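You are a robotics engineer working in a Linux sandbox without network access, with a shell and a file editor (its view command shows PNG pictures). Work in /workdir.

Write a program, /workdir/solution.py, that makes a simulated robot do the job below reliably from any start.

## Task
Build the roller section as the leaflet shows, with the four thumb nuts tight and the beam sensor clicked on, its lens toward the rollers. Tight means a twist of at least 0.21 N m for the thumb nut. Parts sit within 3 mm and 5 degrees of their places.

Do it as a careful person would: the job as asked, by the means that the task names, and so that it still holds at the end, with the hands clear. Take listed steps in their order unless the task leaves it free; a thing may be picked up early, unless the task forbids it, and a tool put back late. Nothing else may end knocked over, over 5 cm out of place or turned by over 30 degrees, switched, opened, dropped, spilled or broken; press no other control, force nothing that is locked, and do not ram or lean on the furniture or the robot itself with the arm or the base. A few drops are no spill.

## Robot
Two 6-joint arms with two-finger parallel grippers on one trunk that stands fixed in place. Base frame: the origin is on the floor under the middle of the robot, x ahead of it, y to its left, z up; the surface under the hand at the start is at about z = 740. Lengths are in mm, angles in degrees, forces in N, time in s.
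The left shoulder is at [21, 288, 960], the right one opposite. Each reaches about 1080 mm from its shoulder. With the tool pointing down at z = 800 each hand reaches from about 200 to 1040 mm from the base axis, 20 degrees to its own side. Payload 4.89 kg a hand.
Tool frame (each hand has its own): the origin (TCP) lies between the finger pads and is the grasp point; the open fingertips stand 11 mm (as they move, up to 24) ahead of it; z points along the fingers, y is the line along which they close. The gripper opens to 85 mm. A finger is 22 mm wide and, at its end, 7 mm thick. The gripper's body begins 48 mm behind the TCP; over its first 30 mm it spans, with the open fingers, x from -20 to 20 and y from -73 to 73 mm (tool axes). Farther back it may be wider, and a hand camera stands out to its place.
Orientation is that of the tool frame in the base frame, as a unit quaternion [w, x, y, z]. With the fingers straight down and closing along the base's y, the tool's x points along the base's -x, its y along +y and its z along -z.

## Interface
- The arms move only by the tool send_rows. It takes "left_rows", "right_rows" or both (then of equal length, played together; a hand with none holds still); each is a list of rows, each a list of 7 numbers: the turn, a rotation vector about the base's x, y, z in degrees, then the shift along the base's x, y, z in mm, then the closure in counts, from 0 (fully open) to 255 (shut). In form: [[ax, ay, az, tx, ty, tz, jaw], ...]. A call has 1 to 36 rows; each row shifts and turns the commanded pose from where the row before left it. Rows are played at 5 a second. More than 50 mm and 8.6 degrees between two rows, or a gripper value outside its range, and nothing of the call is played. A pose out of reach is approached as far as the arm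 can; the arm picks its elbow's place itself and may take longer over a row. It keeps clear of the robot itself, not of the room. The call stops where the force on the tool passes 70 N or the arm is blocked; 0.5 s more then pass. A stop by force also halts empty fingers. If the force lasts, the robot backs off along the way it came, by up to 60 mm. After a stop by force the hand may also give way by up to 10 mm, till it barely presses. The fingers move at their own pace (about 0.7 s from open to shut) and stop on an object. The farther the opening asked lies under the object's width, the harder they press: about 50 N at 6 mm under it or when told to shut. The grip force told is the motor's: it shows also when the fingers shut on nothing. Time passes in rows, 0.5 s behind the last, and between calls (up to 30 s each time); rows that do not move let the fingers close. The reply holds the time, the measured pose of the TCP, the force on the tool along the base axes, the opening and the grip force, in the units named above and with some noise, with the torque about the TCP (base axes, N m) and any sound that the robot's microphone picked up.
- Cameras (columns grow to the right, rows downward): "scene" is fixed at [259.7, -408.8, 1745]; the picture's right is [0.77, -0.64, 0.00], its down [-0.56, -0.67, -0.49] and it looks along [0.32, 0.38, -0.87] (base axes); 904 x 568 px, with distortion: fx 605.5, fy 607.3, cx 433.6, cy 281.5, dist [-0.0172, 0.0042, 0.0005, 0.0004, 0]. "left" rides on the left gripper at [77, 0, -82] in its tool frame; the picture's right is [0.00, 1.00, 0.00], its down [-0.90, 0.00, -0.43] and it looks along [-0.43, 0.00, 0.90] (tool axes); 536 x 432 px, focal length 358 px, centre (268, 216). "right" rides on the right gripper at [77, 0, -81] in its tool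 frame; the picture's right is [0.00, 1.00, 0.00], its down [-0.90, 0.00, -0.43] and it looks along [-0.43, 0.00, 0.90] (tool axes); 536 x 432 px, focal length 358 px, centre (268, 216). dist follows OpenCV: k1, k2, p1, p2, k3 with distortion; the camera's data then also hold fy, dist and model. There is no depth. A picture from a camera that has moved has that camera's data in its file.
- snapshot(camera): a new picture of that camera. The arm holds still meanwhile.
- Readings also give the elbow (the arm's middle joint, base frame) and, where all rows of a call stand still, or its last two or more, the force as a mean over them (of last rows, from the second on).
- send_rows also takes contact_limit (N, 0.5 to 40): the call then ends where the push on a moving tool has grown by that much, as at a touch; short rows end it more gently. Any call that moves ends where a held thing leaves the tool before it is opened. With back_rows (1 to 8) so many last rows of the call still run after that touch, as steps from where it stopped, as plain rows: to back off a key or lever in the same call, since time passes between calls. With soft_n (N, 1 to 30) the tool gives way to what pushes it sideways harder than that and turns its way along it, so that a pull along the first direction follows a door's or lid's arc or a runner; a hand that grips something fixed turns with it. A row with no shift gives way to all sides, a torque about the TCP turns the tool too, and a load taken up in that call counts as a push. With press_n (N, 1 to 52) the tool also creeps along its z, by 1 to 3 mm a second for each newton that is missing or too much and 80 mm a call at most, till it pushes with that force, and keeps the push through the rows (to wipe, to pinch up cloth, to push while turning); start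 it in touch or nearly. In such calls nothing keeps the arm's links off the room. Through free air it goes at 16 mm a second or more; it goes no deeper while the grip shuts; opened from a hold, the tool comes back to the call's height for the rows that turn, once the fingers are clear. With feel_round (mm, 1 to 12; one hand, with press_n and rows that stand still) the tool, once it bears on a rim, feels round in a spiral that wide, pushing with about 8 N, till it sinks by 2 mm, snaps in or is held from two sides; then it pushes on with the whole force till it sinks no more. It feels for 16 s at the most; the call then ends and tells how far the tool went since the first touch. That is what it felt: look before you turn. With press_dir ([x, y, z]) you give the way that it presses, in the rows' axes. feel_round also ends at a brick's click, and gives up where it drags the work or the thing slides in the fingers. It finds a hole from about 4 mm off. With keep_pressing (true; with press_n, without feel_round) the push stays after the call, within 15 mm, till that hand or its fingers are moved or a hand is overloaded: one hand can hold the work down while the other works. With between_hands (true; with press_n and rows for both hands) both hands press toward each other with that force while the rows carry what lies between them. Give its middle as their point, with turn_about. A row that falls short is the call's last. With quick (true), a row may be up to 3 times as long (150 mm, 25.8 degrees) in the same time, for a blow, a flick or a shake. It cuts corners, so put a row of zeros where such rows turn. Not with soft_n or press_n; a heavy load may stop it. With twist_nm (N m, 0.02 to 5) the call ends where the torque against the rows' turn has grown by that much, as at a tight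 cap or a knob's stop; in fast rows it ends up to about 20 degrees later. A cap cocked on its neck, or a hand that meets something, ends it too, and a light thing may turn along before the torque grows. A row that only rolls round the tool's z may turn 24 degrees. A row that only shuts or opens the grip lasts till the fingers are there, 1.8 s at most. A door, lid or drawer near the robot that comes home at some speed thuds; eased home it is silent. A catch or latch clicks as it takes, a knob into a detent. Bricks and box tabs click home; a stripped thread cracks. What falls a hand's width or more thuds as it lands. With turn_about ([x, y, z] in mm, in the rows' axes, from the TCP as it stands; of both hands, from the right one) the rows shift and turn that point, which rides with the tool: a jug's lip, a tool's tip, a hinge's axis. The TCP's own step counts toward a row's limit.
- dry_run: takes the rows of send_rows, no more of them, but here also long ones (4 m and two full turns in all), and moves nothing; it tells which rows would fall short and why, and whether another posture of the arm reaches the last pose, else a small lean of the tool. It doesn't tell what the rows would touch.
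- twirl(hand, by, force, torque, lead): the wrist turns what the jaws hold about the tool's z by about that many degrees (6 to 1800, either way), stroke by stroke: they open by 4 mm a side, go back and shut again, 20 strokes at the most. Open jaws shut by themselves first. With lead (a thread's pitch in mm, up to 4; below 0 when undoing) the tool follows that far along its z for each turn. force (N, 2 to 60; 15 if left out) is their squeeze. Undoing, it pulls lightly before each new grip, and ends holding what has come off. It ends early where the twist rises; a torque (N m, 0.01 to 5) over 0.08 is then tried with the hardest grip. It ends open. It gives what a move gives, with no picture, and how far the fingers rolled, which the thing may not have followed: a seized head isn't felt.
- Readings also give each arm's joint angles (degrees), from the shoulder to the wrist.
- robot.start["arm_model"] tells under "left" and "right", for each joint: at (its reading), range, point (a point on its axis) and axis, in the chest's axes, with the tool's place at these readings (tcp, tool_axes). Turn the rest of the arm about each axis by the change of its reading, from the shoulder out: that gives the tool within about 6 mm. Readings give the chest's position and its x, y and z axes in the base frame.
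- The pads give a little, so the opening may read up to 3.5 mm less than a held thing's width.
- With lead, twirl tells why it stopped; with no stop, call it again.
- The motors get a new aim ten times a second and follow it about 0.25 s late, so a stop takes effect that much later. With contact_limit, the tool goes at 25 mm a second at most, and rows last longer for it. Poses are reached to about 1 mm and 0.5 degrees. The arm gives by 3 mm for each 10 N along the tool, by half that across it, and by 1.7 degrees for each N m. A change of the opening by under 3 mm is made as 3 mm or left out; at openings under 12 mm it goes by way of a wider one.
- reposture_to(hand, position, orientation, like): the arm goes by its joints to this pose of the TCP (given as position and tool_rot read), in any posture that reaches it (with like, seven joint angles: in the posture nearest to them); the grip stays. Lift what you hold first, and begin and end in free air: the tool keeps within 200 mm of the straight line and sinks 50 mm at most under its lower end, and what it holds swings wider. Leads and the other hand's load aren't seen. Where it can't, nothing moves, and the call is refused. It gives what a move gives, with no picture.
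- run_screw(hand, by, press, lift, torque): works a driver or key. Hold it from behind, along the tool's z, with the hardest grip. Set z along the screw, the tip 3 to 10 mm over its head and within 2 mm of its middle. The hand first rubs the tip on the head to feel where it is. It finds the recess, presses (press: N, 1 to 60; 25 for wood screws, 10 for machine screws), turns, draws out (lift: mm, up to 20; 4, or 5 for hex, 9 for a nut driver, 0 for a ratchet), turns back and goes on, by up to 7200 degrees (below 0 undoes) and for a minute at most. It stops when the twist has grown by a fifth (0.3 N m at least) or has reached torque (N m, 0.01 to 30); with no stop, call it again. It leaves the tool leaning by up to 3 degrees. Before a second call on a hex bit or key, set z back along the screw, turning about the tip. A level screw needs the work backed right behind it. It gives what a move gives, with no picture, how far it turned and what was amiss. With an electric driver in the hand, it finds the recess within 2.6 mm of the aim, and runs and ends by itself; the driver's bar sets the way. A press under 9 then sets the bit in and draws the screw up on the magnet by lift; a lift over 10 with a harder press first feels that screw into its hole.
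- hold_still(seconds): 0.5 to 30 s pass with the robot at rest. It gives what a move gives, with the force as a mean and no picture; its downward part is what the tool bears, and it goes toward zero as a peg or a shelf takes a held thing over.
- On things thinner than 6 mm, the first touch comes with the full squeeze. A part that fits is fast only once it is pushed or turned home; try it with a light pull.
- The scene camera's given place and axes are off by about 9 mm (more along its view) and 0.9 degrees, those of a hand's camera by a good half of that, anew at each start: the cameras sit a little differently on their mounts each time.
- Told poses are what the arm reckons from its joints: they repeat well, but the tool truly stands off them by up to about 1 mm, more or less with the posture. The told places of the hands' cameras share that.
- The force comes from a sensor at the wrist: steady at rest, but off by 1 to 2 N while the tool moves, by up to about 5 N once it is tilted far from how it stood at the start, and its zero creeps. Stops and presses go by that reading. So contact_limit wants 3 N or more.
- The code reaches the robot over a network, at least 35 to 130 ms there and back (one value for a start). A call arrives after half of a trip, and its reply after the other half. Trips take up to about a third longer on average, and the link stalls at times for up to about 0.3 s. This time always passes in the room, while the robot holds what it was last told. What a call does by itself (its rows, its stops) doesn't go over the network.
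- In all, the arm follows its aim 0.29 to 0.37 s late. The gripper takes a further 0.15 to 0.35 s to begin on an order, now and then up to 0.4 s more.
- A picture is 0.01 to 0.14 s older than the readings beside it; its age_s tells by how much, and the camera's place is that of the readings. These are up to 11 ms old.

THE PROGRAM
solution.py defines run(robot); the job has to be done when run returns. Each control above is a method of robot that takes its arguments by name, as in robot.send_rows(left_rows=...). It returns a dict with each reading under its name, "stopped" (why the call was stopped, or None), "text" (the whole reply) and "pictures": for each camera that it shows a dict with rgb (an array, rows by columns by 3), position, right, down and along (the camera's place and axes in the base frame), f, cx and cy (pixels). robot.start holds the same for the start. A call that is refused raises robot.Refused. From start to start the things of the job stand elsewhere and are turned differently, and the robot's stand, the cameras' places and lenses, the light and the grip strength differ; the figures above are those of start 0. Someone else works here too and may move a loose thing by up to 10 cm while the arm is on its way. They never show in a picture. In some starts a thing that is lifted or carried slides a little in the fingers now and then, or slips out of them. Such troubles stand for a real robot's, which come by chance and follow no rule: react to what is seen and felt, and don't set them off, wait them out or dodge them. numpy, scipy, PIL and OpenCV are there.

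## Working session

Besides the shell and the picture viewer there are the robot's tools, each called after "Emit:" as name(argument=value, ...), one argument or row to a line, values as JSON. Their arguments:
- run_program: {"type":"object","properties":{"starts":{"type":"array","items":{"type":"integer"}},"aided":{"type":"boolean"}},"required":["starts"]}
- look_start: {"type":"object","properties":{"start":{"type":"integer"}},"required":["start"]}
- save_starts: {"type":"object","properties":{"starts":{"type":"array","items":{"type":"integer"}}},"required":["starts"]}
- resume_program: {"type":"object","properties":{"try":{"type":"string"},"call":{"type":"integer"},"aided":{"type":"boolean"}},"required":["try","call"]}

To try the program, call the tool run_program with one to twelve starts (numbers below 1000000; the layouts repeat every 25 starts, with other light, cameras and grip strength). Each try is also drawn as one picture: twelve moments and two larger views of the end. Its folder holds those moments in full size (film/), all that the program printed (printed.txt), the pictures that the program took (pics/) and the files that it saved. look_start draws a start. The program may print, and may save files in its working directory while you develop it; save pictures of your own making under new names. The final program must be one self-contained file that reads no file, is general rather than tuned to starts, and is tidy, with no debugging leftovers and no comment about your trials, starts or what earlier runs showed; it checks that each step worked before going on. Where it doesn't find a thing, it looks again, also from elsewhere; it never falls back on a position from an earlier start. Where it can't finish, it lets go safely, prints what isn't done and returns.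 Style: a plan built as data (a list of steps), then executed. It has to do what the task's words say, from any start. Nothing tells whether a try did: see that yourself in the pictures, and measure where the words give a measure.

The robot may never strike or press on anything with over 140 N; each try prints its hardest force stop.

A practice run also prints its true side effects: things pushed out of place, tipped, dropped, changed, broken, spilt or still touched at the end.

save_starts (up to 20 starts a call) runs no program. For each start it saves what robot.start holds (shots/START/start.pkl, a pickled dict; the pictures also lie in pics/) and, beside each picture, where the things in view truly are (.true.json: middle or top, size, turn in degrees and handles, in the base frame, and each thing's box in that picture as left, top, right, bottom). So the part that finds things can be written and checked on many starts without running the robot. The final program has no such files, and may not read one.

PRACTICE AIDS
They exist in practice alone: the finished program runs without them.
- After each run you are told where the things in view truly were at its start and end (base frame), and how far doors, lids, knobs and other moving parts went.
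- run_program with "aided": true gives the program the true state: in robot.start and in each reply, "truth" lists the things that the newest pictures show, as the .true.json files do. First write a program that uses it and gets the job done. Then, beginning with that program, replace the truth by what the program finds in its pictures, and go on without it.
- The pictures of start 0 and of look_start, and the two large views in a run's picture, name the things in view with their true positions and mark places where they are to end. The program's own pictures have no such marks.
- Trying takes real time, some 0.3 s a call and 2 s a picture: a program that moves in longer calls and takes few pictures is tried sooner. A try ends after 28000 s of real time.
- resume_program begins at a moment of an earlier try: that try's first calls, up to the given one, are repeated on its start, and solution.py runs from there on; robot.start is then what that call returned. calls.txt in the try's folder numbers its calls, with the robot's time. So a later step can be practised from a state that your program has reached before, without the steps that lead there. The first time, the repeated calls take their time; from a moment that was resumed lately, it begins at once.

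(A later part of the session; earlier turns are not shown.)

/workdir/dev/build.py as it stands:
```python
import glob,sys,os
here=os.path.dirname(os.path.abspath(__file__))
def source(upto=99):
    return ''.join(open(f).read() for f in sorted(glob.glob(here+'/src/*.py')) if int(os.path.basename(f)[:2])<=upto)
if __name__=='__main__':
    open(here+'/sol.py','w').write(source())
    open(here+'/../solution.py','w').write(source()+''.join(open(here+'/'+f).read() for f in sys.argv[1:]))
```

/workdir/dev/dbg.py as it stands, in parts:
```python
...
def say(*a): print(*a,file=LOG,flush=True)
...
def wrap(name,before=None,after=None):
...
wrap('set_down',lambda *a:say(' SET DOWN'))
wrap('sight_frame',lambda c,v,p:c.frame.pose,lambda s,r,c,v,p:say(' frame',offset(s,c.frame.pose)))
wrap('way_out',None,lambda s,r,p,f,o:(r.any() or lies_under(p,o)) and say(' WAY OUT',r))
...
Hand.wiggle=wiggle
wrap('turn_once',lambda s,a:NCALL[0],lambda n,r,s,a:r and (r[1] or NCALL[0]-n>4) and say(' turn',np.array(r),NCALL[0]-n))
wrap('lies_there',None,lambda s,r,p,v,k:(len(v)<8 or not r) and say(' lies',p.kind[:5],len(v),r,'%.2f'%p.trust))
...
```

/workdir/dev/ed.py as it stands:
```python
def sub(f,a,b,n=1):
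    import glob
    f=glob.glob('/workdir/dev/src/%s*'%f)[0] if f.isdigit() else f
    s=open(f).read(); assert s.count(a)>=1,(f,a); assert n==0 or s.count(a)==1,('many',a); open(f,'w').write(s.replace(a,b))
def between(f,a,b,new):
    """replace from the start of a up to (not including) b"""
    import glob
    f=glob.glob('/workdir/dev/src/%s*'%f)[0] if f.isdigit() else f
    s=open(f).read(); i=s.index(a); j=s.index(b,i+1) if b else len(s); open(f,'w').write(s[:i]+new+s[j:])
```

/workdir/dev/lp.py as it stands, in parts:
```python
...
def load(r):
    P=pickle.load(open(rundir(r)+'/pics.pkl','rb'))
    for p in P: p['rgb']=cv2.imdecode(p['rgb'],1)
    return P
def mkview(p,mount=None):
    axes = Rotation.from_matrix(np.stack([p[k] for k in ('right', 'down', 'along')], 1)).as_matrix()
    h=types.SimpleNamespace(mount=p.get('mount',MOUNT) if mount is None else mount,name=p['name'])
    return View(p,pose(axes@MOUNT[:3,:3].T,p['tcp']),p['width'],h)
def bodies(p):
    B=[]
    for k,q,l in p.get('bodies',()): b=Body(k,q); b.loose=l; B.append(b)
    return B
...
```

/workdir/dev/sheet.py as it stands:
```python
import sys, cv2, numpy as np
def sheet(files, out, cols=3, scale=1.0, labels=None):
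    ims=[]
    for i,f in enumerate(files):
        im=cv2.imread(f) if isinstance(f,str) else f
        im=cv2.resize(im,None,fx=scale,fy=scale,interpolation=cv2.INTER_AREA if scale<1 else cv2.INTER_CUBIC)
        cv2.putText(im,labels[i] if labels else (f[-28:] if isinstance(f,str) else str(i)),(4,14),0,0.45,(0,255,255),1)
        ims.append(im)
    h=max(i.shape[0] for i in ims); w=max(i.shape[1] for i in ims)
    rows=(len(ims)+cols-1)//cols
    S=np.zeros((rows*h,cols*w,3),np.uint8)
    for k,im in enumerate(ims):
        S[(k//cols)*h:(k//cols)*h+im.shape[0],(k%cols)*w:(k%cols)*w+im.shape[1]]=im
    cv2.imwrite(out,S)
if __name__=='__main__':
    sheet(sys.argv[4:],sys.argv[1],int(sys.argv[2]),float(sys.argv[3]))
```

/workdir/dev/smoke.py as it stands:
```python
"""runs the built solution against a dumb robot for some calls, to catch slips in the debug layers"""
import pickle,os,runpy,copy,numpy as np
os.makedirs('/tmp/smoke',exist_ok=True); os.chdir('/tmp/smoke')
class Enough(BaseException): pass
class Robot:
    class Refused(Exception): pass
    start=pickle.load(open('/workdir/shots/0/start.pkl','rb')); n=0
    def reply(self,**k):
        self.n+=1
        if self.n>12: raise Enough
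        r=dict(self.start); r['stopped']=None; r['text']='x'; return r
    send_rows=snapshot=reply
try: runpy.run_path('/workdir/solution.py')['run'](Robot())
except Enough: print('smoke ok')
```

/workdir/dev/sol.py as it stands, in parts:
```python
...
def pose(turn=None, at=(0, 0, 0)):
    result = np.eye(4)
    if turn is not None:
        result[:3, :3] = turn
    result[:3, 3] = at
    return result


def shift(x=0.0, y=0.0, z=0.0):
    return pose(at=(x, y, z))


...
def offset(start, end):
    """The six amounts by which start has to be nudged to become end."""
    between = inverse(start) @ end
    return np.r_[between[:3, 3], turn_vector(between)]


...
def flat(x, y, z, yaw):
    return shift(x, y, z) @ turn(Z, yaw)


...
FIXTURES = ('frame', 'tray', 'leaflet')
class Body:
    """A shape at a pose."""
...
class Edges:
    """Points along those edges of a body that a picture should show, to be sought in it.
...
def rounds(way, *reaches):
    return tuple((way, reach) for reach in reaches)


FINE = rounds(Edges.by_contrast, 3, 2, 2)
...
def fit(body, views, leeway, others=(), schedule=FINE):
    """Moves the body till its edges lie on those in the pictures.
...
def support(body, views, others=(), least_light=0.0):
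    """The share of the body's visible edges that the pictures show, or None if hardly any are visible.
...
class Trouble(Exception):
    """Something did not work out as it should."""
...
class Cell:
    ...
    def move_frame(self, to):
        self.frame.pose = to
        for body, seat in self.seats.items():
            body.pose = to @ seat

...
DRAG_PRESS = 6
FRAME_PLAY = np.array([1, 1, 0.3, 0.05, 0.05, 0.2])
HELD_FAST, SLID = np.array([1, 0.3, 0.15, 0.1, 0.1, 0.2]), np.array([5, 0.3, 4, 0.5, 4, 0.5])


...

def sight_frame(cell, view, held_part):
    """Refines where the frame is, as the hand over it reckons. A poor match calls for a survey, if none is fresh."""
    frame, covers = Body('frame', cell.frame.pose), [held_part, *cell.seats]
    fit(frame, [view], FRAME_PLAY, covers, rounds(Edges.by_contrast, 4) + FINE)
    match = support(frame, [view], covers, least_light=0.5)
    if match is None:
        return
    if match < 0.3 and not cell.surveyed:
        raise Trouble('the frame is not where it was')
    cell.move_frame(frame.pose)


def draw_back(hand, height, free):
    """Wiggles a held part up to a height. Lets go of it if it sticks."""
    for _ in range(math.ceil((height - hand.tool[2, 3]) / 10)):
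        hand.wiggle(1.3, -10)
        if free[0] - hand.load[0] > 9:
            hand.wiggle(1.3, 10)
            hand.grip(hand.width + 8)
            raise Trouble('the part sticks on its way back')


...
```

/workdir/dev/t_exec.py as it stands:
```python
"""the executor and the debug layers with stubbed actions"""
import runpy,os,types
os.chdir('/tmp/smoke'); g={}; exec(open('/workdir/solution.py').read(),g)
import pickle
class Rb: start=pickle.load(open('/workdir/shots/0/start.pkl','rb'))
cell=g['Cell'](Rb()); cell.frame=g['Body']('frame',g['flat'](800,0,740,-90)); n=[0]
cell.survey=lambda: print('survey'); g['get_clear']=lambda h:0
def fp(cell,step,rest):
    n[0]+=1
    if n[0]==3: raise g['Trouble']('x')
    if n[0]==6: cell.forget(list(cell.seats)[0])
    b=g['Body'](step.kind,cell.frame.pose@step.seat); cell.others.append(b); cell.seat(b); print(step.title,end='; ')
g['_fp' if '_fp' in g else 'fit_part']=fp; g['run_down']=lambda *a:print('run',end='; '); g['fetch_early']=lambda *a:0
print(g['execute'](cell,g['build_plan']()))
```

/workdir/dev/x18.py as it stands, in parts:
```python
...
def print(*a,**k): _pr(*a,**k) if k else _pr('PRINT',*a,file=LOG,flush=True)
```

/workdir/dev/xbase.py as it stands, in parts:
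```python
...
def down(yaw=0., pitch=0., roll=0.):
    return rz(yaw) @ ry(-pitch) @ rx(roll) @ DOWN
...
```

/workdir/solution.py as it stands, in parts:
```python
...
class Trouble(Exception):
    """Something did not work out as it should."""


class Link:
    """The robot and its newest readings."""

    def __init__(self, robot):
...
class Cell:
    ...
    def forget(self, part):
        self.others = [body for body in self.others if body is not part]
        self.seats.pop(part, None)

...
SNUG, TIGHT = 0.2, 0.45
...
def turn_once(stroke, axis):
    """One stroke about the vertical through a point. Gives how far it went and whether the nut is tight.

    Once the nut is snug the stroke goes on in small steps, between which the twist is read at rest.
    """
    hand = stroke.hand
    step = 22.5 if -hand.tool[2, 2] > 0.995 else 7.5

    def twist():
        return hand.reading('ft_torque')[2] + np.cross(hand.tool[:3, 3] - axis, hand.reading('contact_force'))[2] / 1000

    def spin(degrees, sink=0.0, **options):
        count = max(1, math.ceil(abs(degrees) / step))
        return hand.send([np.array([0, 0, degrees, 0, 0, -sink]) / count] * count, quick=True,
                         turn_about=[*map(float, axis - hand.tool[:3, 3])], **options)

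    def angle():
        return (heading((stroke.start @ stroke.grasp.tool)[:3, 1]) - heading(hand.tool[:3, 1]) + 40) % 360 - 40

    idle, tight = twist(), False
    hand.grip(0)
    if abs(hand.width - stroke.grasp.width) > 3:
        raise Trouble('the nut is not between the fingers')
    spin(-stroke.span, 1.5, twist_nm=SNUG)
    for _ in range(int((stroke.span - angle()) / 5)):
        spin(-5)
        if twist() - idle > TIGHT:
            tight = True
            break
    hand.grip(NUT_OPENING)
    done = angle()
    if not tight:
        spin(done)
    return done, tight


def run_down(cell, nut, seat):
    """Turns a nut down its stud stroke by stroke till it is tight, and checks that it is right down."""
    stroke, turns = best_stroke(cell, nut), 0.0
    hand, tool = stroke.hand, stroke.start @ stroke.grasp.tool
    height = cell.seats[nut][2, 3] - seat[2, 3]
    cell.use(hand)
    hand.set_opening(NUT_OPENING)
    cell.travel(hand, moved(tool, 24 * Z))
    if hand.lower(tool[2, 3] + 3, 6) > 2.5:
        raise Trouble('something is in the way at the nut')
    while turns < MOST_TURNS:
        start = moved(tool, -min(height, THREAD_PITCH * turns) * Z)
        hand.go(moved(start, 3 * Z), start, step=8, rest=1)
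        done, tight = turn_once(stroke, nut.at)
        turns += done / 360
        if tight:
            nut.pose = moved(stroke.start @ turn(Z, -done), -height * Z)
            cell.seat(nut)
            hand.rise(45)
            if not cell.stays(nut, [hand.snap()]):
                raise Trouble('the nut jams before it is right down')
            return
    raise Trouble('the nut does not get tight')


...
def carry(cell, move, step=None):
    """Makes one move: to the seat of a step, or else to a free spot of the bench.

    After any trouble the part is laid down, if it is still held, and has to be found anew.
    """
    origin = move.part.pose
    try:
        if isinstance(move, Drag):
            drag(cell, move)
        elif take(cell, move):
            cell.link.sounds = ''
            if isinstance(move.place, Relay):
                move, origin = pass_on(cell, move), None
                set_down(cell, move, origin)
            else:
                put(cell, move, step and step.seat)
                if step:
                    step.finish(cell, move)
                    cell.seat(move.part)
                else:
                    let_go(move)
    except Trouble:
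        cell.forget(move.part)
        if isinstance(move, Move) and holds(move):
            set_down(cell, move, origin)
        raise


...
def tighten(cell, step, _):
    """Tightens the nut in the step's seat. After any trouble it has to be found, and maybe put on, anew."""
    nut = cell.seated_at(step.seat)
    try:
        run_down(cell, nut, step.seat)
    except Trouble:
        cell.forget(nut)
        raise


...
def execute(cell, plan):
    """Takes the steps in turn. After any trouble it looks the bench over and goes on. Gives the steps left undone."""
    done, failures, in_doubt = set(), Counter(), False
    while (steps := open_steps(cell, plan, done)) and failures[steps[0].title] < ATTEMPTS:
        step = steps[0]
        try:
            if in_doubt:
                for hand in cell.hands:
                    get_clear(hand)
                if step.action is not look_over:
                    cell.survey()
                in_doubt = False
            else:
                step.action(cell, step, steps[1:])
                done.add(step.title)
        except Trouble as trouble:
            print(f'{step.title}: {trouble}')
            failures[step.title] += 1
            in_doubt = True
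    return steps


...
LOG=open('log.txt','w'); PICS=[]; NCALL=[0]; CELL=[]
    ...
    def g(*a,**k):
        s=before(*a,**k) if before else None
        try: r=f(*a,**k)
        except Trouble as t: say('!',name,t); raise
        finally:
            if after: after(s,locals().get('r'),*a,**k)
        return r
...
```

View /workdir/view/a.png

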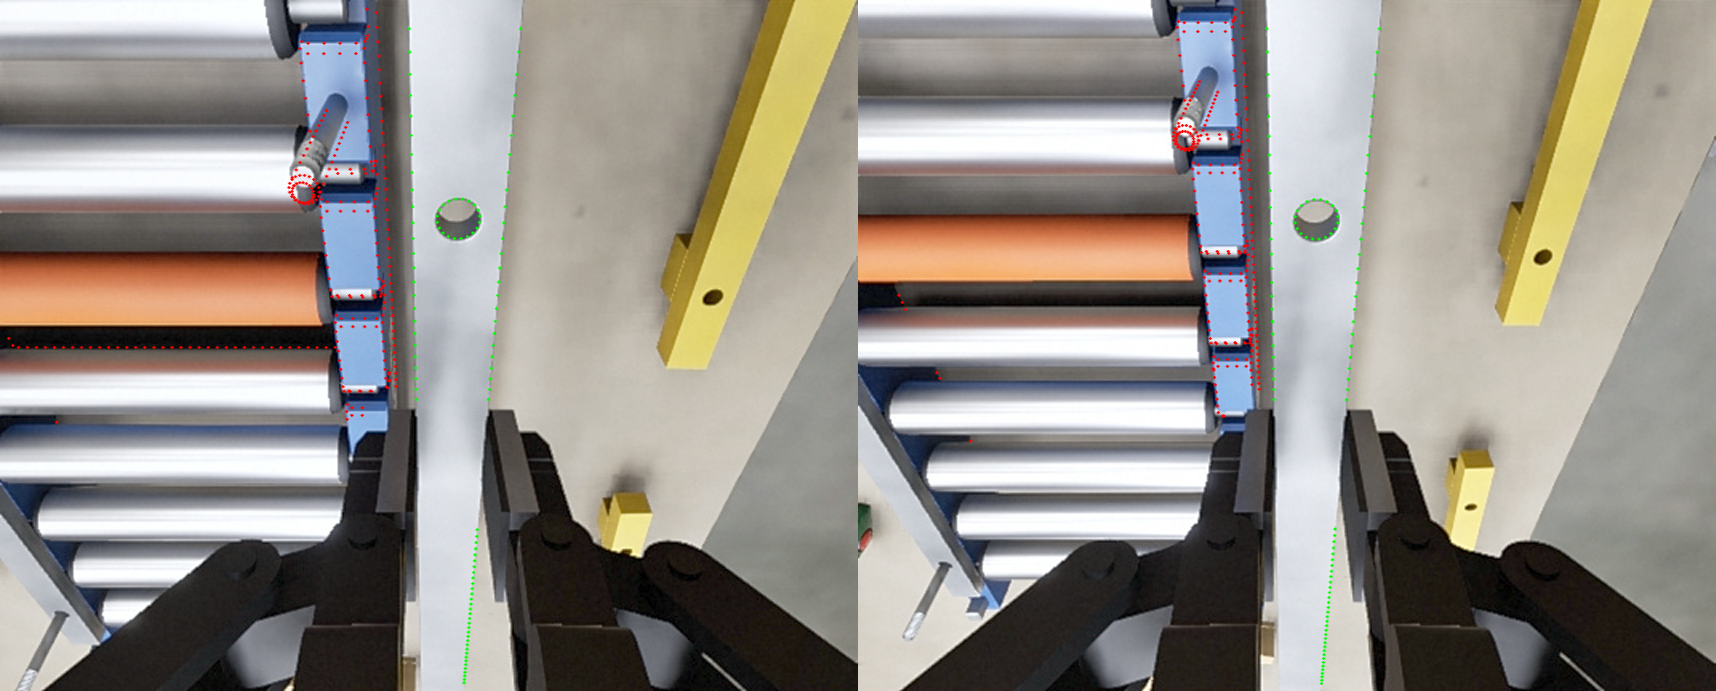

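```bash
cd /workdir/dev; cat > g4.py <<'E'
from lp import *
import re
R=[]
for run in sorted(sum((glob.glob('/workdir/runs/%s*'%a) for a in sys.argv[1:]),[])):
    P=load(run); last=None; kind=None
    for l in open(run+'/log.txt'):
        m=re.match(r'  #\d+ snap (\d+)',l)
        if m: last=int(m[1])
        m=re.match(r'MOVE #\d+ t\d+ (\w+ \w+)',l)
        if m: kind=m[1]
        if l.startswith(' frame [') and last+1<len(P):
            p=P[last]; v=mkview(p); B=bodies(p)
            seats=[b for b in B[1:] if not b.loose and b.kind not in FIXTURES]
            T=[t for t in p['truth'] if t['name']==kind]
            if not T: continue
            t=min(T,key=lambda t:np.linalg.norm(np.array(t['centre'])-p['tcp']-[0,0,30]))
            if np.linalg.norm(np.array(t['centre'])-p['tcp'])>120: continue
            held=Body(kind,flat(*t['centre'],t['yaw'])); fit(held,[v],np.array([2,2,2,.5,2,1.]),(),rounds(Edges.by_contrast,6,4)+FINE)
            out=[]
            for dx,dy in ((0,0),(-1.8,0),(1.8,0),(0,-1.5),(0,1.5)):
                fr=Body('frame',B[0].pose@shift(dx,dy)); fit(fr,[v],FRAME_PLAY,[held]+seats,rounds(Edges.by_contrast,4)+FINE)
                out.append((support(fr,[v],[held]+seats,.5) or 0,*offset(B[0].pose,fr.pose)[[0,1,5]]))
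            out=np.array(out); b=out[:,0].argmax(); d=np.abs(out[b,1:3]-out[0,1:3]).max()
            R.append(d)
            if d>.5: print(run[-11:],last,kind,b,out[0],out[b],flush=True)
print(len(R),np.percentile(R,[50,90,99]))
E
time python3 g4.py 034 033
```

```text
033_start10 128 guide rail 4 [0.84 0.47 0.26 0.03] [ 0.88  0.51  0.92 -0.  ]
033_start10 146 guide rail 4 [ 0.6  -0.1   0.17  0.01] [0.68 0.18 1.51 0.11]
033_start10 149 thumb nut 3 [ 0.78 -0.2  -0.41  0.03] [ 0.9  -0.18 -1.16 -0.07]
033_start10 275 end stop 3 [ 0.28  0.13 -0.32 -0.05] [ 0.29 -0.25 -1.26  0.06]
033_start10 308 end stop 3 [ 0.51  0.28 -0.37 -0.06] [ 0.53 -0.06 -1.14  0.04]
033_start10 342 end stop 3 [ 0.53  0.15 -0.35 -0.05] [ 0.61 -0.12 -1.03  0.03]
033_start10 359 end stop 3 [ 0.58  0.04 -0.19 -0.04] [ 0.64 -0.22 -1.02  0.04]
033_start11 32 lane roller 3 [ 0.64 -0.37 -0.76  0.11] [ 0.83 -0.51 -1.42  0.09]
033_start11 103 keeper bar 2 [ 0.82  0.36  0.19 -0.01] [ 0.96  1.22  0.2  -0.11]
033_start11 121 guide rail 3 [ 0.89  0.   -0.36  0.05] [ 0.94 -0.33 -1.09 -0.05]
033_start11 193 end stop 3 [ 0.3  -0.27 -0.09 -0.03] [ 0.34 -0.28 -1.01  0.04]
033_start12 124 guide rail 4 [ 0.88 -0.22  0.32  0.01] [ 0.97 -0.36  0.83 -0.02]
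033_start13 88 keeper bar 1 [ 0.58 -0.4   0.53 -0.02] [ 0.93 -1.25  0.98 -0.03]
033_start13 198 end stop 1 [ 0.52 -0.02  0.1   0.01] [ 0.59 -0.9  -0.03  0.04]
033_start17 123 keeper bar 2 [0.76 0.47 0.87 0.03] [ 0.84  1.07  0.83 -0.04]
033_start17 181 thumb nut 3 [ 0.91 -0.74 -0.18 -0.01] [ 0.98 -0.78 -0.83 -0.11]
033_start17 218 thumb nut 4 [ 0.54 -0.13  0.23 -0.05] [ 0.83 -0.42  1.5   0.15]
033_start19 49 lane roller 2 [0.82 0.19 0.04 0.14] [0.87 0.7  0.1  0.08]
033_start19 122 guide rail 3 [ 0.68  0.6  -0.01  0.  ] [ 0.87  0.69 -1.4   0.03]
033_start19 125 thumb nut 3 [ 0.91 -0.3   0.23  0.  ] [ 0.95 -0.37 -0.68 -0.1 ]
033_start19 147 thumb nut 4 [0.89 0.23 0.99 0.13] [0.91 0.01 1.53 0.23]
/033_start3 163 thumb nut 3 [ 0.84  0.06  0.11 -0.05] [ 0.86  0.04 -0.9  -0.13]
/033_start3 205 thumb nut 4 [ 0.59 -0.01  0.52  0.05] [ 0.76 -0.19  1.29  0.13]
/033_start7 198 guide rail 3 [ 0.5   0.07 -0.14  0.  ] [ 0.99 -0.65 -1.34  0.02]
/033_start7 215 guide rail 3 [ 0.52  0.1  -0.22  0.02] [ 0.79 -0.47 -1.35  0.01]
/033_start7 232 guide rail 3 [ 0.58  0.08 -0.22  0.01] [ 0.96 -0.77 -1.37  0.03]
034_start29 100 thumb nut 4 [0.79 0.43 0.74 0.08] [0.87 0.17 1.4  0.19]
034_start29 104 thumb nut 3 [ 0.86 -0.03 -0.37 -0.14] [ 0.87 -0.18 -0.88 -0.05]
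034_start29 108 end stop 3 [ 0.22 -0.17 -0.24 -0.05] [ 0.22 -0.21 -1.1   0.04]
034_start30 59 lane roller 2 [ 0.83  0.47 -0.04  0.08] [ 0.9   1.05 -0.09  0.17]
034_start30 145 thumb nut 3 [ 0.87  0.01  0.31 -0.01] [ 0.91 -0.01 -0.42 -0.09]
034_start30 153 thumb nut 4 [0.79 0.41 0.66 0.14] [0.81 0.19 1.36 0.21]
034_start30 161 end stop 4 [ 0.35  0.01 -0.19 -0.02] [ 0.38  0.08  0.76 -0.08]
034_start32 32 lane roller 3 [ 0.71 -0.08 -0.49  0.05] [ 0.73 -0.09 -1.16  0.05]
034_start32 63 guide rail 2 [ 0.   -0.33  0.07  0.02] [0.26 2.31 0.1  0.03]
034_start32 66 guide rail 3 [ 0.69  0.33 -0.24  0.  ] [ 0.8   0.25 -1.91 -0.03]
034_start32 69 thumb nut 3 [ 0.82 -0.29 -0.14 -0.05] [ 0.87 -0.35 -0.78 -0.12]
034_start32 85 end stop 3 [ 0.24  0.29 -0.27 -0.02] [ 0.25  0.14 -0.86  0.09]
034_start33 86 thumb nut 4 [0.73 0.68 0.79 0.1 ] [0.84 0.41 1.45 0.16]
034_start35 83 thumb nut 4 [ 0.82 -0.29  0.7   0.09] [ 0.89 -0.48  1.37  0.2 ]
034_start37 17 lane roller 2 [ 0.83  0.76  0.4  -0.07] [ 0.83  1.38  0.4  -0.06]
034_start37 76 guide rail 3 [ 0.85  0.1  -0.18  0.03] [ 0.87 -0.03 -0.7  -0.04]
034_start37 79 guide rail 3 [ 0.86 -0.18 -0.37 -0.05] [ 0.88 -0.21 -0.92  0.02]
034_start37 90 thumb nut 4 [0.68 0.37 1.05 0.09] [0.85 0.09 1.86 0.18]
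034_start41 35 lane roller 1 [ 0.3  -0.42 -0.26  0.09] [ 0.64 -1.5  -0.58  0.  ]
034_start41 57 keeper bar 2 [ 0.59 -0.91  0.92  0.05] [ 0.92  1.69  0.97 -0.02]
034_start41 58 keeper bar 2 [ 0.67 -0.12  0.14  0.01] [0.91 2.24 0.07 0.03]
034_start41 59 keeper bar 2 [ 0.64 -0.02 -0.12  0.01] [ 0.91  2.22 -0.21  0.03]
034_start41 60 keeper bar 2 [ 0.68 -0.15  0.15  0.  ] [0.84 1.95 0.02 0.08]
034_start41 61 keeper bar 2 [ 0.59 -0.03  0.14  0.02] [0.87 1.9  0.02 0.07]
034_start41 62 keeper bar 2 [ 0.66 -0.19 -0.17 -0.02] [ 0.84  2.08 -0.28  0.05]
034_start41 79 keeper bar 2 [ 0.72  0.14  0.58 -0.01] [ 0.86  1.78  0.55 -0.05]
034_start41 82 guide rail 3 [ 0.76 -0.08 -0.8  -0.09] [ 0.81  0.12 -1.43  0.02]
034_start41 85 guide rail 2 [ 0.5   0.43  0.73 -0.01] [ 0.9   1.41  0.7  -0.  ]
034_start41 88 thumb nut 3 [ 0.77 -0.32 -0.69  0.07] [ 0.81 -0.34 -1.21  0.  ]
034_start44 61 guide rail 3 [ 0.88  0.19 -0.25  0.07] [ 0.93  0.15 -0.88  0.02]
250 [0.   0.86 2.31]
real	0m53.029s
user	0m52.660s
sys	0m0.513s
```

```bash
cd /workdir/dev; awk '/STEP #52/{p=1} p' /workdir/runs/034_start30/log.txt | sed -n 1,16p | cut -c1-230; cat > fx12.py <<'E'
from ed import *
between('70','def sight_frame(','def draw_back','''def sight_frame(cell, view, held_part):
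    """Refines where the frame is, as the hand over it reckons. A poor match calls for a survey, if none is fresh."""
    covers, fits = [held_part, *cell.seats], []
    for aside in FRAME_GUESSES:
        frame = Body('frame', cell.frame.pose @ shift(*aside))
        fit(frame, [view], FRAME_PLAY, covers, rounds(Edges.by_contrast, 4) + FINE)
        match = support(frame, [view], covers, least_light=0.5)
        if match is None:
            return
        fits.append((match - 0.12 * any(aside), frame.pose))
    match, seen = max(fits, key=lambda entry: entry[0])
    if match < 0.3 and not cell.surveyed:
        raise Trouble('the frame is not where it was')
    cell.move_frame(seen)


''')
sub('70',"""FRAME_PLAY = np.array([1, 1, 0.3, 0.05, 0.05, 0.2])
""","""FRAME_PLAY = np.array([1, 1, 0.3, 0.05, 0.05, 0.2])
FRAME_GUESSES = ((0, 0), (-1.8, 0), (1.8, 0), (0, -1.5), (0, 1.5))
""")
sub('dbg.py',"""wrap('sight_frame',lambda c,v,p:c.frame.pose,lambda s,r,c,v,p:say(' frame',offset(s,c.frame.pose)))""",
"""MATCH=[]
wrap('support',None,lambda s,r,*a,**k:k.get('least_light') and MATCH.append(-1 if r is None else r))
wrap('sight_frame',lambda c,v,p:(MATCH.clear(),c.frame.pose)[1],lambda s,r,c,v,p:say(' frame',offset(s,c.frame.pose),np.array(MATCH)))""")
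E
python3 fx12.py; python3 build.py dbg.py; python3 smoke.py; python3 lint.py | grep -v unused
```

```text
STEP #52 lane roller in slot 2
MOVE #52 t116 lane roller [915. 400. 764.] -> [785. 173. 776.] seat left 30/0 roll-0 cost5 pk0.3 o41 pl2.9 o32
  #53 l 14 [  0.1  -0.6  82.5 147.3 156.3   8.6]  -> [911.5, 370.2, 846.3] t 121.8 F [-0.3, -0.8, -0.4] T [0.1, -0.04, 0.01] w 41.6
  #54 snap 19 left
 sight lane  [ 0.44  0.13 -1.15 -0.   -0.17 -0.04] 0.60
  #55 l 2 [ -0.1   0.2   0.   -0.1   0.9 -39.3]  -> [911.6, 371.1, 808.1] t 123.1 F [-0.4, -0.5, 0.1] T [0.06, -0.05, 0.02] w 41.6
 settle 0.06 in 0
  #56 l 8 [  0.    0.    0.    0.    0.  -27.1] {'contact_limit': 6} -> [911.6, 370.9, 780.7] t 125.5 F [-1.1, -0.7, 0.2] T [0.09, -0.15, 0.01] w 41.6
 lower -0.3 [ 0.1  -0.04]
  #57 l 1 [0. 0. 0. 0. 0. 0.]  -> [911.6, 371.1, 779.8] t 127.6 F [-0.5, 0.0, 0.6] T [0.01, -0.08, 0.02] w 24.4
  #58 l 3 [ 0.  0.  0.  0.  0. 25.]  -> [912.0, 371.1, 804.9] t 129.0 F [-0.5, -0.6, -0.3] T [0.07, -0.07, -0.01] w 0.0 stopped in row 3 (left hand): the held thing left the tool; the commanded pose is now the measured one
! carry the lane roller is not between the fingers
  #59 l 1 [0. 0. 0. 0. 0. 0.]  -> [912.0, 371.1, 805.0] t 130.4 F [-0.5, -0.7, -0.2] T [0.09, -0.07, -0.02] w 8.0
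  #60 l 3 [ 0.  0.  0.  0.  0. 45.]  -> [911.8, 371.3, 849.8] t 131.8 F [-0.5, -1.5, -0.9] T [0.19, -0.08, -0.01] w 8.0
  #61 l 16 [  -0.3   -0.2  -83.8 -461.8  108.7  250.2]  -> [450.1, 480.4, 1100.6] t 135.8 F [-0.8, -0.9, -0.1] T [0.12, -0.12, 0.0] w 85.3
  #62 snap 20 left
smoke ok
attr? part sum 524
long lines 0 of 2326
```

```bash
cd /workdir/dev; for s in 29 33 37 41; do echo == $s; grep -B9 -A6 "^! carry\|^! run_down" /workdir/runs/034_start$s/log.txt | grep -v "snap\|^ orient" | cut -c1-210 | grep "MOVE\|stopped\|anywhere\|! \|heard\|lower"; done; ./lg 034_start33 | tail -60 | grep -A30 "STEP.*sensor" | cut -c1-200
```

```text
== 29
 lower 0.4 [ 0.8  -0.03]
  #75 r 17 [   8.5   -4.1    5.3 -120.3  379.1   24.8]  -> [837.7, -378.7, 851.7] t 164.1 F [0.4, 0.1, -1.5] T [0.0, 0.06, 0.02] w 0.0 stopped in row 4 (right hand): the held thing left the tool; the commanded 
! carry the right hand was stopped on its way: stopped in row 4 (right hand): the held thing left the tool; the commanded pose is now the measured one
 lower -0.6 [-0.1  -0.04]
  #160 l 22 [  -0.1   -0.    48.4 -174.3 -459.1   28. ]  -> [860.6, 212.3, 825.6] t 328.0 F [-0.7, 1.9, -0.5] T [-0.28, -0.08, -0.01] w 0.0 stopped in row 4 (left hand): the held thing left the tool; the comman
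! carry the left hand was stopped on its way: stopped in row 4 (left hand): the held thing left the tool; the commanded pose is now the measured one
== 33
 lower -0.9 [0.6  0.08]
! carry the fingers do not get round the guide rail
 lower -0.2 [0.9  0.11]
  #614 l 22 [ -33.5   81.    29.8 -328.4  -26.3    6.2]  -> [601.7, 223.4, 825.7] t 1207.6 F [0.4, 0.2, -0.6] T [-0.03, 0.07, -0.06] w 0.0 heard: thud stopped in row 19 (left hand): the held thing left the tool
! carry the left hand was stopped on its way: stopped in row 19 (left hand): the held thing left the tool; the commanded pose is now the measured one
== 37
 lower -0.0 [0.2  0.06]
  #139 r 23 [  0.1  -0.2 -92.6  61.5 113.6  28.5]  -> [639.9, -184.9, 896.3] t 284.7 F [-0.8, -0.5, -0.3] T [0.08, -0.11, -0.01] w 0.0 stopped in row 11 (right hand): the held thing left the tool; the commanded
! carry the right hand was stopped on its way: stopped in row 11 (right hand): the held thing left the tool; the commanded pose is now the measured one
== 41
  #310 r 10 [  0.    0.    0.    0.    0.  -33.8] {'contact_limit': 5} -> [702.8, -380.7, 767.5] t 671.5 F [-0.1, -0.3, -0.6] T [0.07, -0.13, 0.0] w 16.0 stopped in row 10 (right hand): the force on the tool ch
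 lower -0.8 [ 0.7  -0.15]
! carry the keeper bar does not go into its place
 lower -1.0 [0.3  0.06]
! carry the fingers do not get round the thumb nut
STEP #602 beam sensor
 orient 2 [0. 0. 0.] 0.61
MOVE #607 t1185 beam sensor [937. 247. 752.] -> [575. 205. 760.] STAGE up [-1.  0. -0.] [0. 0. 1.] left 5/55 roll-9 cost24 pk4.3 o45 pl1.4 o37
 sight beam  [-0.03  0.14  0.82  0.13 -0.    0.  ] 0.81
 settle 0.22 in 0
 lower -0.2 [0.9  0.11]
! carry the left hand was stopped on its way: stopped in row 19 (left hand): the held thing left the tool; the commanded pose is now the measured one
 anywhere beam sensor 10 | [648. 236. 752.] [-1. -0.  0.] 0.75 | [768. -66. 804.] [-0.6  0.8  0. ] 0.23 7s
 anywhere beam sensor 14 | [648. 236. 752.] [-1. -0.  0.] 0.74 9s
 orient 14 [  0.   0. 180.] 0.16
FOUND #646 short [] frame [775.69  39.35 739.87] -91.18 low []
STEP #646 beam sensor
 orient 2 [0. 0. 0.] 0.62
MOVE #650 t1286 beam sensor [648. 236. 752.] -> [575. 205. 760.] STAGE up [ 1. -0.  0.] [0. 0. 1.] left -5/-55 roll12 cost27 pk8.0 o37 pl1.4 o37
 sight beam  [-0.06 -0.01  0.94 -0.71 -0.01  0.  ] 0.70
 settle 0.53 in 0
 lower 0.4 [0.8  0.07]
 inhand [-1.42 -0.12 -0.21  0.04 -0.    0.04] 1.40 True
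 settle 0.47 in 0
 lower 2.3 [ 1.3  -0.03]
 orient 2 [-0.  0. -0.] 0.67
MOVE #669 t1339 beam sensor [575. 205. 760.] -> [864. 215. 806.] seat left 0/0 roll-0 cost2 pk0.2 o42 pl0.4 o37
 sight beam  [-0.5  -1.07  0.05 -0.    0.    3.94] 0.84
 settle 0.32 in 0
 lower -0.5 [0.4  0.01]
 inhand [ 0.32  0.02  0.38  0.   -0.   -0.01] 1.71 True
 frame [ 0.38 -0.   -0.01  0.   -0.    0.02]
 settle 0.41 in 1
 lower 8.7 [-0.7   0.17]
 lies beam  1 True 0.85
FOUND #709 short [] frame [775.74  39.39 739.88] -91.21 low []
END real 2613 cpu 116 Thu Dec 31 16:57:33 2026 MB 273
```

```bash
cd /workdir/runs/034_start33; ls; ls film | head -20; ls pics | wc -l; head -c 600 calls.txt; echo; tail -5 calls.txt | cut -c1-300; cat printed.txt; grep -h "heard" /workdir/runs/034*/log.txt | grep -o "heard: [a-z, ]*" | sed 's/ stopped.*//' | sort | uniq -c; ls pics | tail -5
```

```text
calls.txt
film
film.png
log.txt
pics
pics.pkl
printed.txt
solution.py
states.pkl
00_0s.png
01_35s.png
02_108s.png
03_153s.png
04_220s.png
05_322s.png
06_497s.png
07_683s.png
08_845s.png
09_991s.png
10_1222s.png
11_1405s.png
270
1 2.9 s send_rows
2 5.4 s send_rows
3 5.5 s snapshot
4 8.2 s send_rows
5 8.3 s snapshot
6 10.6 s send_rows
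7 10.7 s snapshot
8 13.2 s send_rows
9 13.2 s snapshot
10 15.7 s send_rows
11 15.8 s snapshot
12 18.7 s send_rows
13 20.0 s send_rows
14 20.1 s snapshot
15 22.8 s send_rows
16 22.9 s snapshot
17 25.2 s send_rows
18 25.3 s snapshot
19 27.8 s send_rows
20 27.9 s snapshot
21 30.4 s send_rows
22 30.5 s snapshot
23 34.6 s send_rows
24 38.3 s send_rows
25 38.4 s snapshot
26 41.9 s send_rows
27 42.0 s snapshot
28 48.1 s send_rows
29 48.2 s snapshot
30 53.4 s send_rows
31 57.5 s send_rows
32 57.6
706 1399.0 s send_rows
707 1399.1 s snapshot
708 1401.6 s send_rows
709 1401.7 s snapshot
710 1405.3 s send_rows
far guide rail: the fingers do not get round the guide rail
beam sensor: the left hand was stopped on its way: stopped in row 19 (left hand): the held thing left the tool; the commanded pose is now the measured one
The roller section is built.
      8 heard: snap
      1 heard: thud
764_right.png
766_right.json
766_right.png
768_right.json
768_right.png
```

View /workdir/runs/034_start33/film.png

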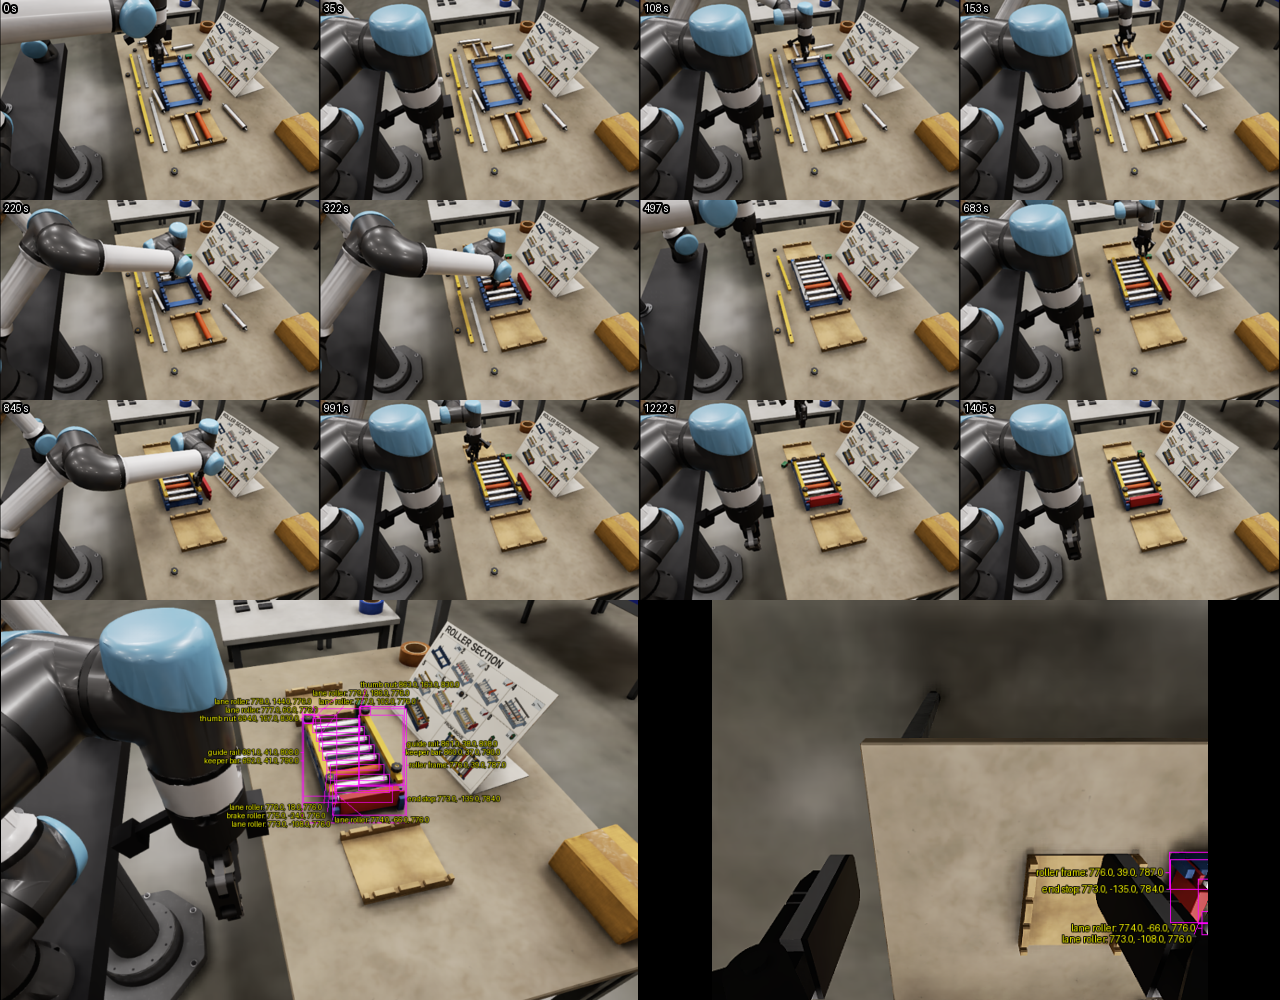

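```bash
cd /workdir/dev; cp -r src src_v5; cat > fx13.py <<'E'
from ed import *
sub('70','''Gives how far it went and whether the nut is tight.
''','''Gives how far it went and the twist at its end, in N m.
''')
sub('70','''    idle, tight = twist(), False
''','''    idle, reached = twist(), 0.0
''')
sub('70','''        if twist() - idle > TIGHT:
            tight = True
            break
''','''        reached = twist() - idle
        if reached > TIGHT:
            break
''')
sub('70','''    if not tight:
        spin(done)
    return done, tight
''','''    if reached <= TIGHT:
        spin(done)
    return done, reached
''')
sub('70','''    """Turns a nut down its stud stroke by stroke till it is tight, and checks that it is right down."""
''','''    """Turns a nut down its stud till it is tight, and checks that it is right down. Gives the twist reached."""
''')
sub('70','''        done, tight = turn_once(stroke, nut.at)
        turns += done / 360
        if tight:
''','''        done, twist = turn_once(stroke, nut.at)
        turns += done / 360
        if twist > TIGHT:
''')
sub('70','''                raise Trouble('the nut jams before it is right down')
            return
''','''                raise Trouble('the nut jams before it is right down')
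            return twist
''')
sub('80','''        run_down(cell, nut, step.seat)
''','''        print(f'{step.title}: {run_down(cell, nut, step.seat):.2f} N m')
''')
sub('dbg.py',"(r[1] or NCALL[0]-n>4)","(r[1]>TIGHT or NCALL[0]-n>4)")
E
python3 fx13.py; python3 build.py; python3 smoke.py; python3 lint.py | grep -v unused; python3 lint.py | grep unused | head; cat src/20_shapes.py; grep -n "open(\|pickle\|truth\|import" ../solution.py
```

```text
smoke ok
attr? part sum 524
long lines 0 of 2326
unused q in __init__
unused facing in mark
unused level in holes
unused corners in nut_shape
unused layer in chart
unused corners in best_views
unused dots in best_views
unused body in near
unused within in near
unused sink in wiggle


# ------------------------------------------------------------------------------------ shapes

class Solid:
    """A convex prism: a counter-clockwise polygon in the plane across an axis, drawn along it."""

    def __init__(self, polygon, axis, low, high, round_=False, edged=True):
        a, b, along = np.roll(np.eye(3), -(axis + 1), 0)
        polygon = np.asarray(polygon, float)
        ring = polygon[:, :1] * a + polygon[:, 1:] * b
        sides = unit(np.cross(np.roll(ring, -1, 0) - ring, along))
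        self.planes = np.vstack([np.c_[sides, -(sides * ring).sum(1)], np.r_[-along, low], np.r_[along, -high]])
        self.corners = np.vstack([ring + low * along, ring + high * along])
        self.barrel = (ring.mean(0), along, np.linalg.norm(ring[0] - ring.mean(0)), low, high) if round_ else None
        self.edges = []
        for i, (p, q) in enumerate(zip(ring, np.roll(ring, -1, 0)) if edged else ()):
            self.edges += [(p + h * along, q + h * along, sides[i], s * along) for h, s in ((low, -1), (high, 1))]
            if not round_:
                self.edges.append((p + low * along, p + high * along, sides[i], sides[i - 1]))


def box(x, y, z, edged=True):
    return Solid([(x[0], y[0]), (x[1], y[0]), (x[1], y[1]), (x[0], y[1])], 2, *z, edged=edged)


def circle(middle, radius, count=20):
    angles = np.arange(count) * 2 * math.pi / count
    return np.asarray(middle, float) + radius * np.c_[np.cos(angles), np.sin(angles)]


def cylinder(middle, radius, axis, low, high):
    return Solid(circle(middle, radius), axis, low, high, round_=True)


def mark(polygon, axis, level, facing):
    """The edges of a hole or a patch on a face."""
    a, b, along = np.roll(np.eye(3), -(axis + 1), 0)
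    ring = np.asarray(polygon, float) @ np.array([a, b]) + level * along
    return [(p, q, facing * along, facing * along) for p, q in zip(ring, np.roll(ring, -1, 0))]


class Shape:
    """A union of solids, with points along its edges and points at which it shines."""

    def __init__(self, solids, marks=(), spacing=3.0, shiny=()):
        self.solids, self.spacing, self.shiny = solids, spacing, np.reshape(shiny, (-1, 3))
        self.corners = np.vstack([s.corners for s in solids])
        self.low, self.high = self.corners.min(0), self.corners.max(0)
        self.long = self.high[0] > 40
        self.spheres = [(s.corners.mean(0), np.linalg.norm(s.corners - s.corners.mean(0), axis=1).max())
                        for s in solids]
        rows = [self.dotted(*edge) for s in solids for edge in s.edges]
        dots = np.vstack(rows) if rows else np.zeros((0, 12))
        across = unit(dots[:, 6:9] - dots[:, 9:12])
        rise = unit(dots[:, 6:9] + dots[:, 9:12])
        buried = np.any([self.depth(dots[:, :3] + 0.3 * way) > -0.02 for way in (across, -across, rise)], 0)
        self.dots = np.vstack([dots[~buried]] + [self.dotted(*edge) for edge in marks])

    @cached_property
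    def filling(self):
        """Points throughout the shape, out to its faces."""
        points = np.array(list(itertools.product(*(spaced(*span, 4) for span in zip(self.low, self.high)))))
        return points[self.depth(points) > -0.3]

    def dotted(self, p, q, face, other_face):
        count = max(1, int(np.linalg.norm(q - p) / self.spacing))
        points = p + ((np.arange(count) + 0.5) / count)[:, None] * (q - p)
        return np.c_[points, np.tile(np.r_[unit(q - p), face, other_face], (count, 1))]

    def depth(self, points, within=np.inf):
        """How deep the points lie in the shape; outside, about minus their distance."""
        best = np.full(len(points), -min(within, 1e3))
        for solid, (middle, radius) in zip(self.solids, self.spheres):
            near = np.flatnonzero(((points - middle) ** 2).sum(1) < (radius + within) ** 2)
            if len(near):
                inside = -(points[near] @ solid.planes[:, :3].T + solid.planes[:, 3]).max(1)
                best[near] = np.maximum(best[near], inside)
        return best

    def hides(self, eye, points, shrink=0.25):
        """Which of the points cannot be seen from the eye."""
        hidden = np.zeros(len(points), bool)
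        rays = points - eye
        ways = unit(rays)
        for solid, (middle, radius) in zip(self.solids, self.spheres):
            to_middle = middle - eye
            near = np.flatnonzero(to_middle @ to_middle - (ways @ to_middle) ** 2 < (radius + abs(shrink)) ** 2)
            if len(near):
                slope = rays[near] @ solid.planes[:, :3].T + 1e-9
                meet = -(solid.planes[:, :3] @ eye + solid.planes[:, 3] + shrink) / slope
                enter = np.where(slope < 0, meet, 0).max(1)
                leave = np.where(slope > 0, meet, 1).min(1)
                hidden[near] |= enter < leave
        return hidden

    def outline(self, eye):
        """Visible edge points, their directions and, for those on a silhouette, the way out of it."""
        rows = [self.dots]
        for solid in self.solids:
            if solid.barrel and solid.edges:
                middle, along, radius, low, high = solid.barrel
                toward = eye - middle - along * ((eye - middle) @ along)
                share = radius / max(np.linalg.norm(toward), radius * 1.01)
                for side in (-1, 1):
                    out = share * unit(toward) + side * math.sqrt(1 - share ** 2) * np.cross(along, unit(toward))
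                    foot = middle + radius * out
                    rows.append(self.dotted(foot + low * along, foot + high * along,
                                            out + unit(toward), out - unit(toward)))
        dots = np.vstack(rows)
        facing = np.stack([((eye - dots[:, :3]) * dots[:, k:k + 3]).sum(1) > 0 for k in (6, 9)])
        dots, rim = dots[facing.any(0)], (facing.sum(0) == 1)[facing.any(0)]
        seen = ~self.hides(eye, dots[:, :3])
        return dots[seen, :3], dots[seen, 3:6], ((dots[:, 6:9] + dots[:, 9:12]) * rim[:, None])[seen]


FIXTURES = ('frame', 'tray', 'leaflet')


class Body:
    """A shape at a pose."""

    def __init__(self, kind, at, shape=None):
        self.kind, self.pose, self.shape = kind, at, shape or SHAPES[kind]
        self.loose, self.trust = kind not in FIXTURES, 1.0

    @property
    def at(self):
        return self.pose[:3, 3]

    @property
    def radius(self):
        """How far the body extends from its origin, as seen from above."""
        return np.linalg.norm(self.shape.corners @ self.pose[:2, :3].T, axis=1).max()

    def hides(self, eye, points, shrink=0.25):
        back = inverse(self.pose)
        return self.shape.hides(apply(back, eye), apply(back, points), shrink)

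    def draw_top(self, heights, corner, cell=1.0):
        """Raises a map of heights, whose first cell lies at corner, to the body's top."""
        back = inverse(self.pose)
        for solid in self.shape.solids:
            spots = (apply(self.pose, solid.corners)[:, :2] - corner) / cell
            i, j = np.maximum(np.ceil(spots.min(0)), 0).astype(int)
            k, m = np.minimum(np.floor(spots.max(0)) + 1, heights.shape).astype(int)
            if i < k and j < m:
                x, y = corner[0] + cell * np.arange(i, k)[:, None], corner[1] + cell * np.arange(j, m)
                top, bottom = np.inf, -np.inf
                for a, b, c, d in solid.planes @ back:
                    level = -(a * x + b * y + d) / (c if abs(c) > 1e-6 else 1e-6)
                    top, bottom = (top, np.maximum(bottom, level)) if c < -1e-6 else (np.minimum(top, level), bottom)
                np.maximum(heights[i:k, j:m], np.where(top > bottom, top, -np.inf), out=heights[i:k, j:m])
5:import itertools
6:import math
7:from collections import Counter, namedtuple
8:from functools import cached_property, lru_cache
10:import cv2
11:import numpy as np
12:from scipy.ndimage import maximum_filter1d
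13:from scipy.spatial import cKDTree
14:from scipy.spatial.transform import Rotation
```

```bash
cd /workdir/dev; cat > fx14.py <<'E'
from ed import *
sub('40','''    """Something did not work out as it should."""
''','''    """Something did not work out as it should."""


# Pictures that show too little can leave a computation without data, which is a setback like any other.
SETBACKS = (Trouble, LookupError, ValueError, cv2.error)
''')
sub('80','''    except Trouble:
        cell.forget(move.part)''','''    except SETBACKS:
        cell.forget(move.part)''')
sub('80','''    except Trouble:
        cell.forget(nut)''','''    except SETBACKS:
        cell.forget(nut)''')
sub('80','''        except Trouble as trouble:
            print(f'{step.title}: {trouble}')''','''        except SETBACKS as trouble:
            print(f'{step.title}: {trouble}')''')
E
python3 fx14.py; python3 build.py; python3 smoke.py; python3 lint.py | grep -v unused; python3 t_exec.py | tail -2; tail -62 ../solution.py; md5sum ../solution.py
```

```text
smoke ok
attr? part sum 524
long lines 0 of 2330
lane roller in slot 3; lane roller in slot 4; lane roller in slot 5; lane roller in slot 1; lane roller in slot 7; lane roller in slot 8; brake roller in slot 6; survey
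far keeper bar; near keeper bar; far guide rail; near guide rail; far left thumb nut; run;         looking('parts found'),
        *(fitting(f'lane roller in slot {slot}', 'lane roller', x, 0, 36, 90)
          for slot, x in enumerate(SLOTS, 1) if slot != BRAKE_SLOT),
        fitting(f'brake roller in slot {BRAKE_SLOT}', 'brake roller', SLOTS[BRAKE_SLOT - 1], 0, 36, 90),
        *(step._replace(title=f'{step.title} within reach', action=fetch_early) for step in (stop, sensor)),
        looking('rollers checked'),
        *(fitting(f'{side} keeper bar', 'keeper bar', 0, y, 50) for side, y in sides),
        *(fitting(f'{side} guide rail', 'guide rail', 0, y, 68) for side, y in sides),
        *(step for nut in nuts for step in (nut, nut._replace(title=f'{nut.title} tight', action=tighten))),
        stop,
        sensor,
        looking('section checked'),
    ]


def get_clear(hand):
    """Lowers onto the bench what the hand may still hold, lets go and rises."""
    if hand.jaw == 255 and hand.width > 3:
        hand.lower(TABLE + 20, 5)
    if hand.tool[2, 3] < TABLE + 200:
        hand.grip(hand.width + 8)
        hand.rise(45)


def open_steps(cell, plan, done):
    """The steps that are still to do. A step is open again if its part has left its seat."""
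    done -= {step.title for step in plan if step.action in (fit_part, tighten) and not cell.seated_at(step.seat)}
    return [step for step in plan if step.title not in done]


def execute(cell, plan):
    """Takes the steps in turn. After any trouble it looks the bench over and goes on. Gives the steps left undone."""
    done, failures, in_doubt = set(), Counter(), False
    while (steps := open_steps(cell, plan, done)) and failures[steps[0].title] < ATTEMPTS:
        step = steps[0]
        try:
            if in_doubt:
                for hand in cell.hands:
                    get_clear(hand)
                if step.action is not look_over:
                    cell.survey()
                in_doubt = False
            else:
                step.action(cell, step, steps[1:])
                done.add(step.title)
        except SETBACKS as trouble:
            print(f'{step.title}: {trouble}')
            failures[step.title] += 1
            in_doubt = True
    return steps


def run(robot):
    cell = Cell(robot)
    undone = [step.title for step in execute(cell, build_plan()) if step.action in (fit_part, tighten)]
    print('Not done: ' + ', '.join(undone) if undone else 'The roller section is built.')
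    for hand in cell.hands:
        try:
            get_clear(hand)
            cell.park(hand)
        except Trouble as trouble:
            print(f'The {hand.name} hand is not parked: {trouble}')
1be6369a41b7e08cfce466ea37691ebf  ../solution.py
Traceback (most recent call last):
  File "/workdir/dev/t_exec.py", line 14, in <module>
    print(g['execute'](cell,g['build_plan']()))
          ~~~~~~~~~~~~^^^^^^^^^^^^^^^^^^^^^^^^
  File "<string>", line 2312, in execute
  File "<string>", line 2245, in tighten
TypeError: unsupported format string passed to NoneType.__format__
```

```bash
cd /workdir/dev; grep -n run_down t_exec.py; python3 - <<'E'
from ed import *
sub('80',"if step.action in (fit_part, tighten)]\n    print","if step.action is not fetch_early]\n    print")
s=open('t_exec.py').read()
import re
s=s.replace("print(g['execute']","_r=g['run_down']; g['run_down']=lambda *a:(_r(*a),0.5)[1]\nprint(g['execute']")
open('t_exec.py','w').write(s)
E
python3 build.py; python3 smoke.py; python3 t_exec.py | tail -3; md5sum ../solution.py; grep -c "say(\|LOG" ../solution.py; cp ../solution.py final_A.py
```

```text
13:g['_fp' if '_fp' in g else 'fit_part']=fp; g['run_down']=lambda *a:print('run',end='; '); g['fetch_early']=lambda *a:0
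smoke ok
near right thumb nut; run; near right thumb nut tight: 0.50 N m
end stop; beam sensor; survey
[]
1a5097d98bf6a1e449cc9673754cd3d2  ../solution.py
0
```

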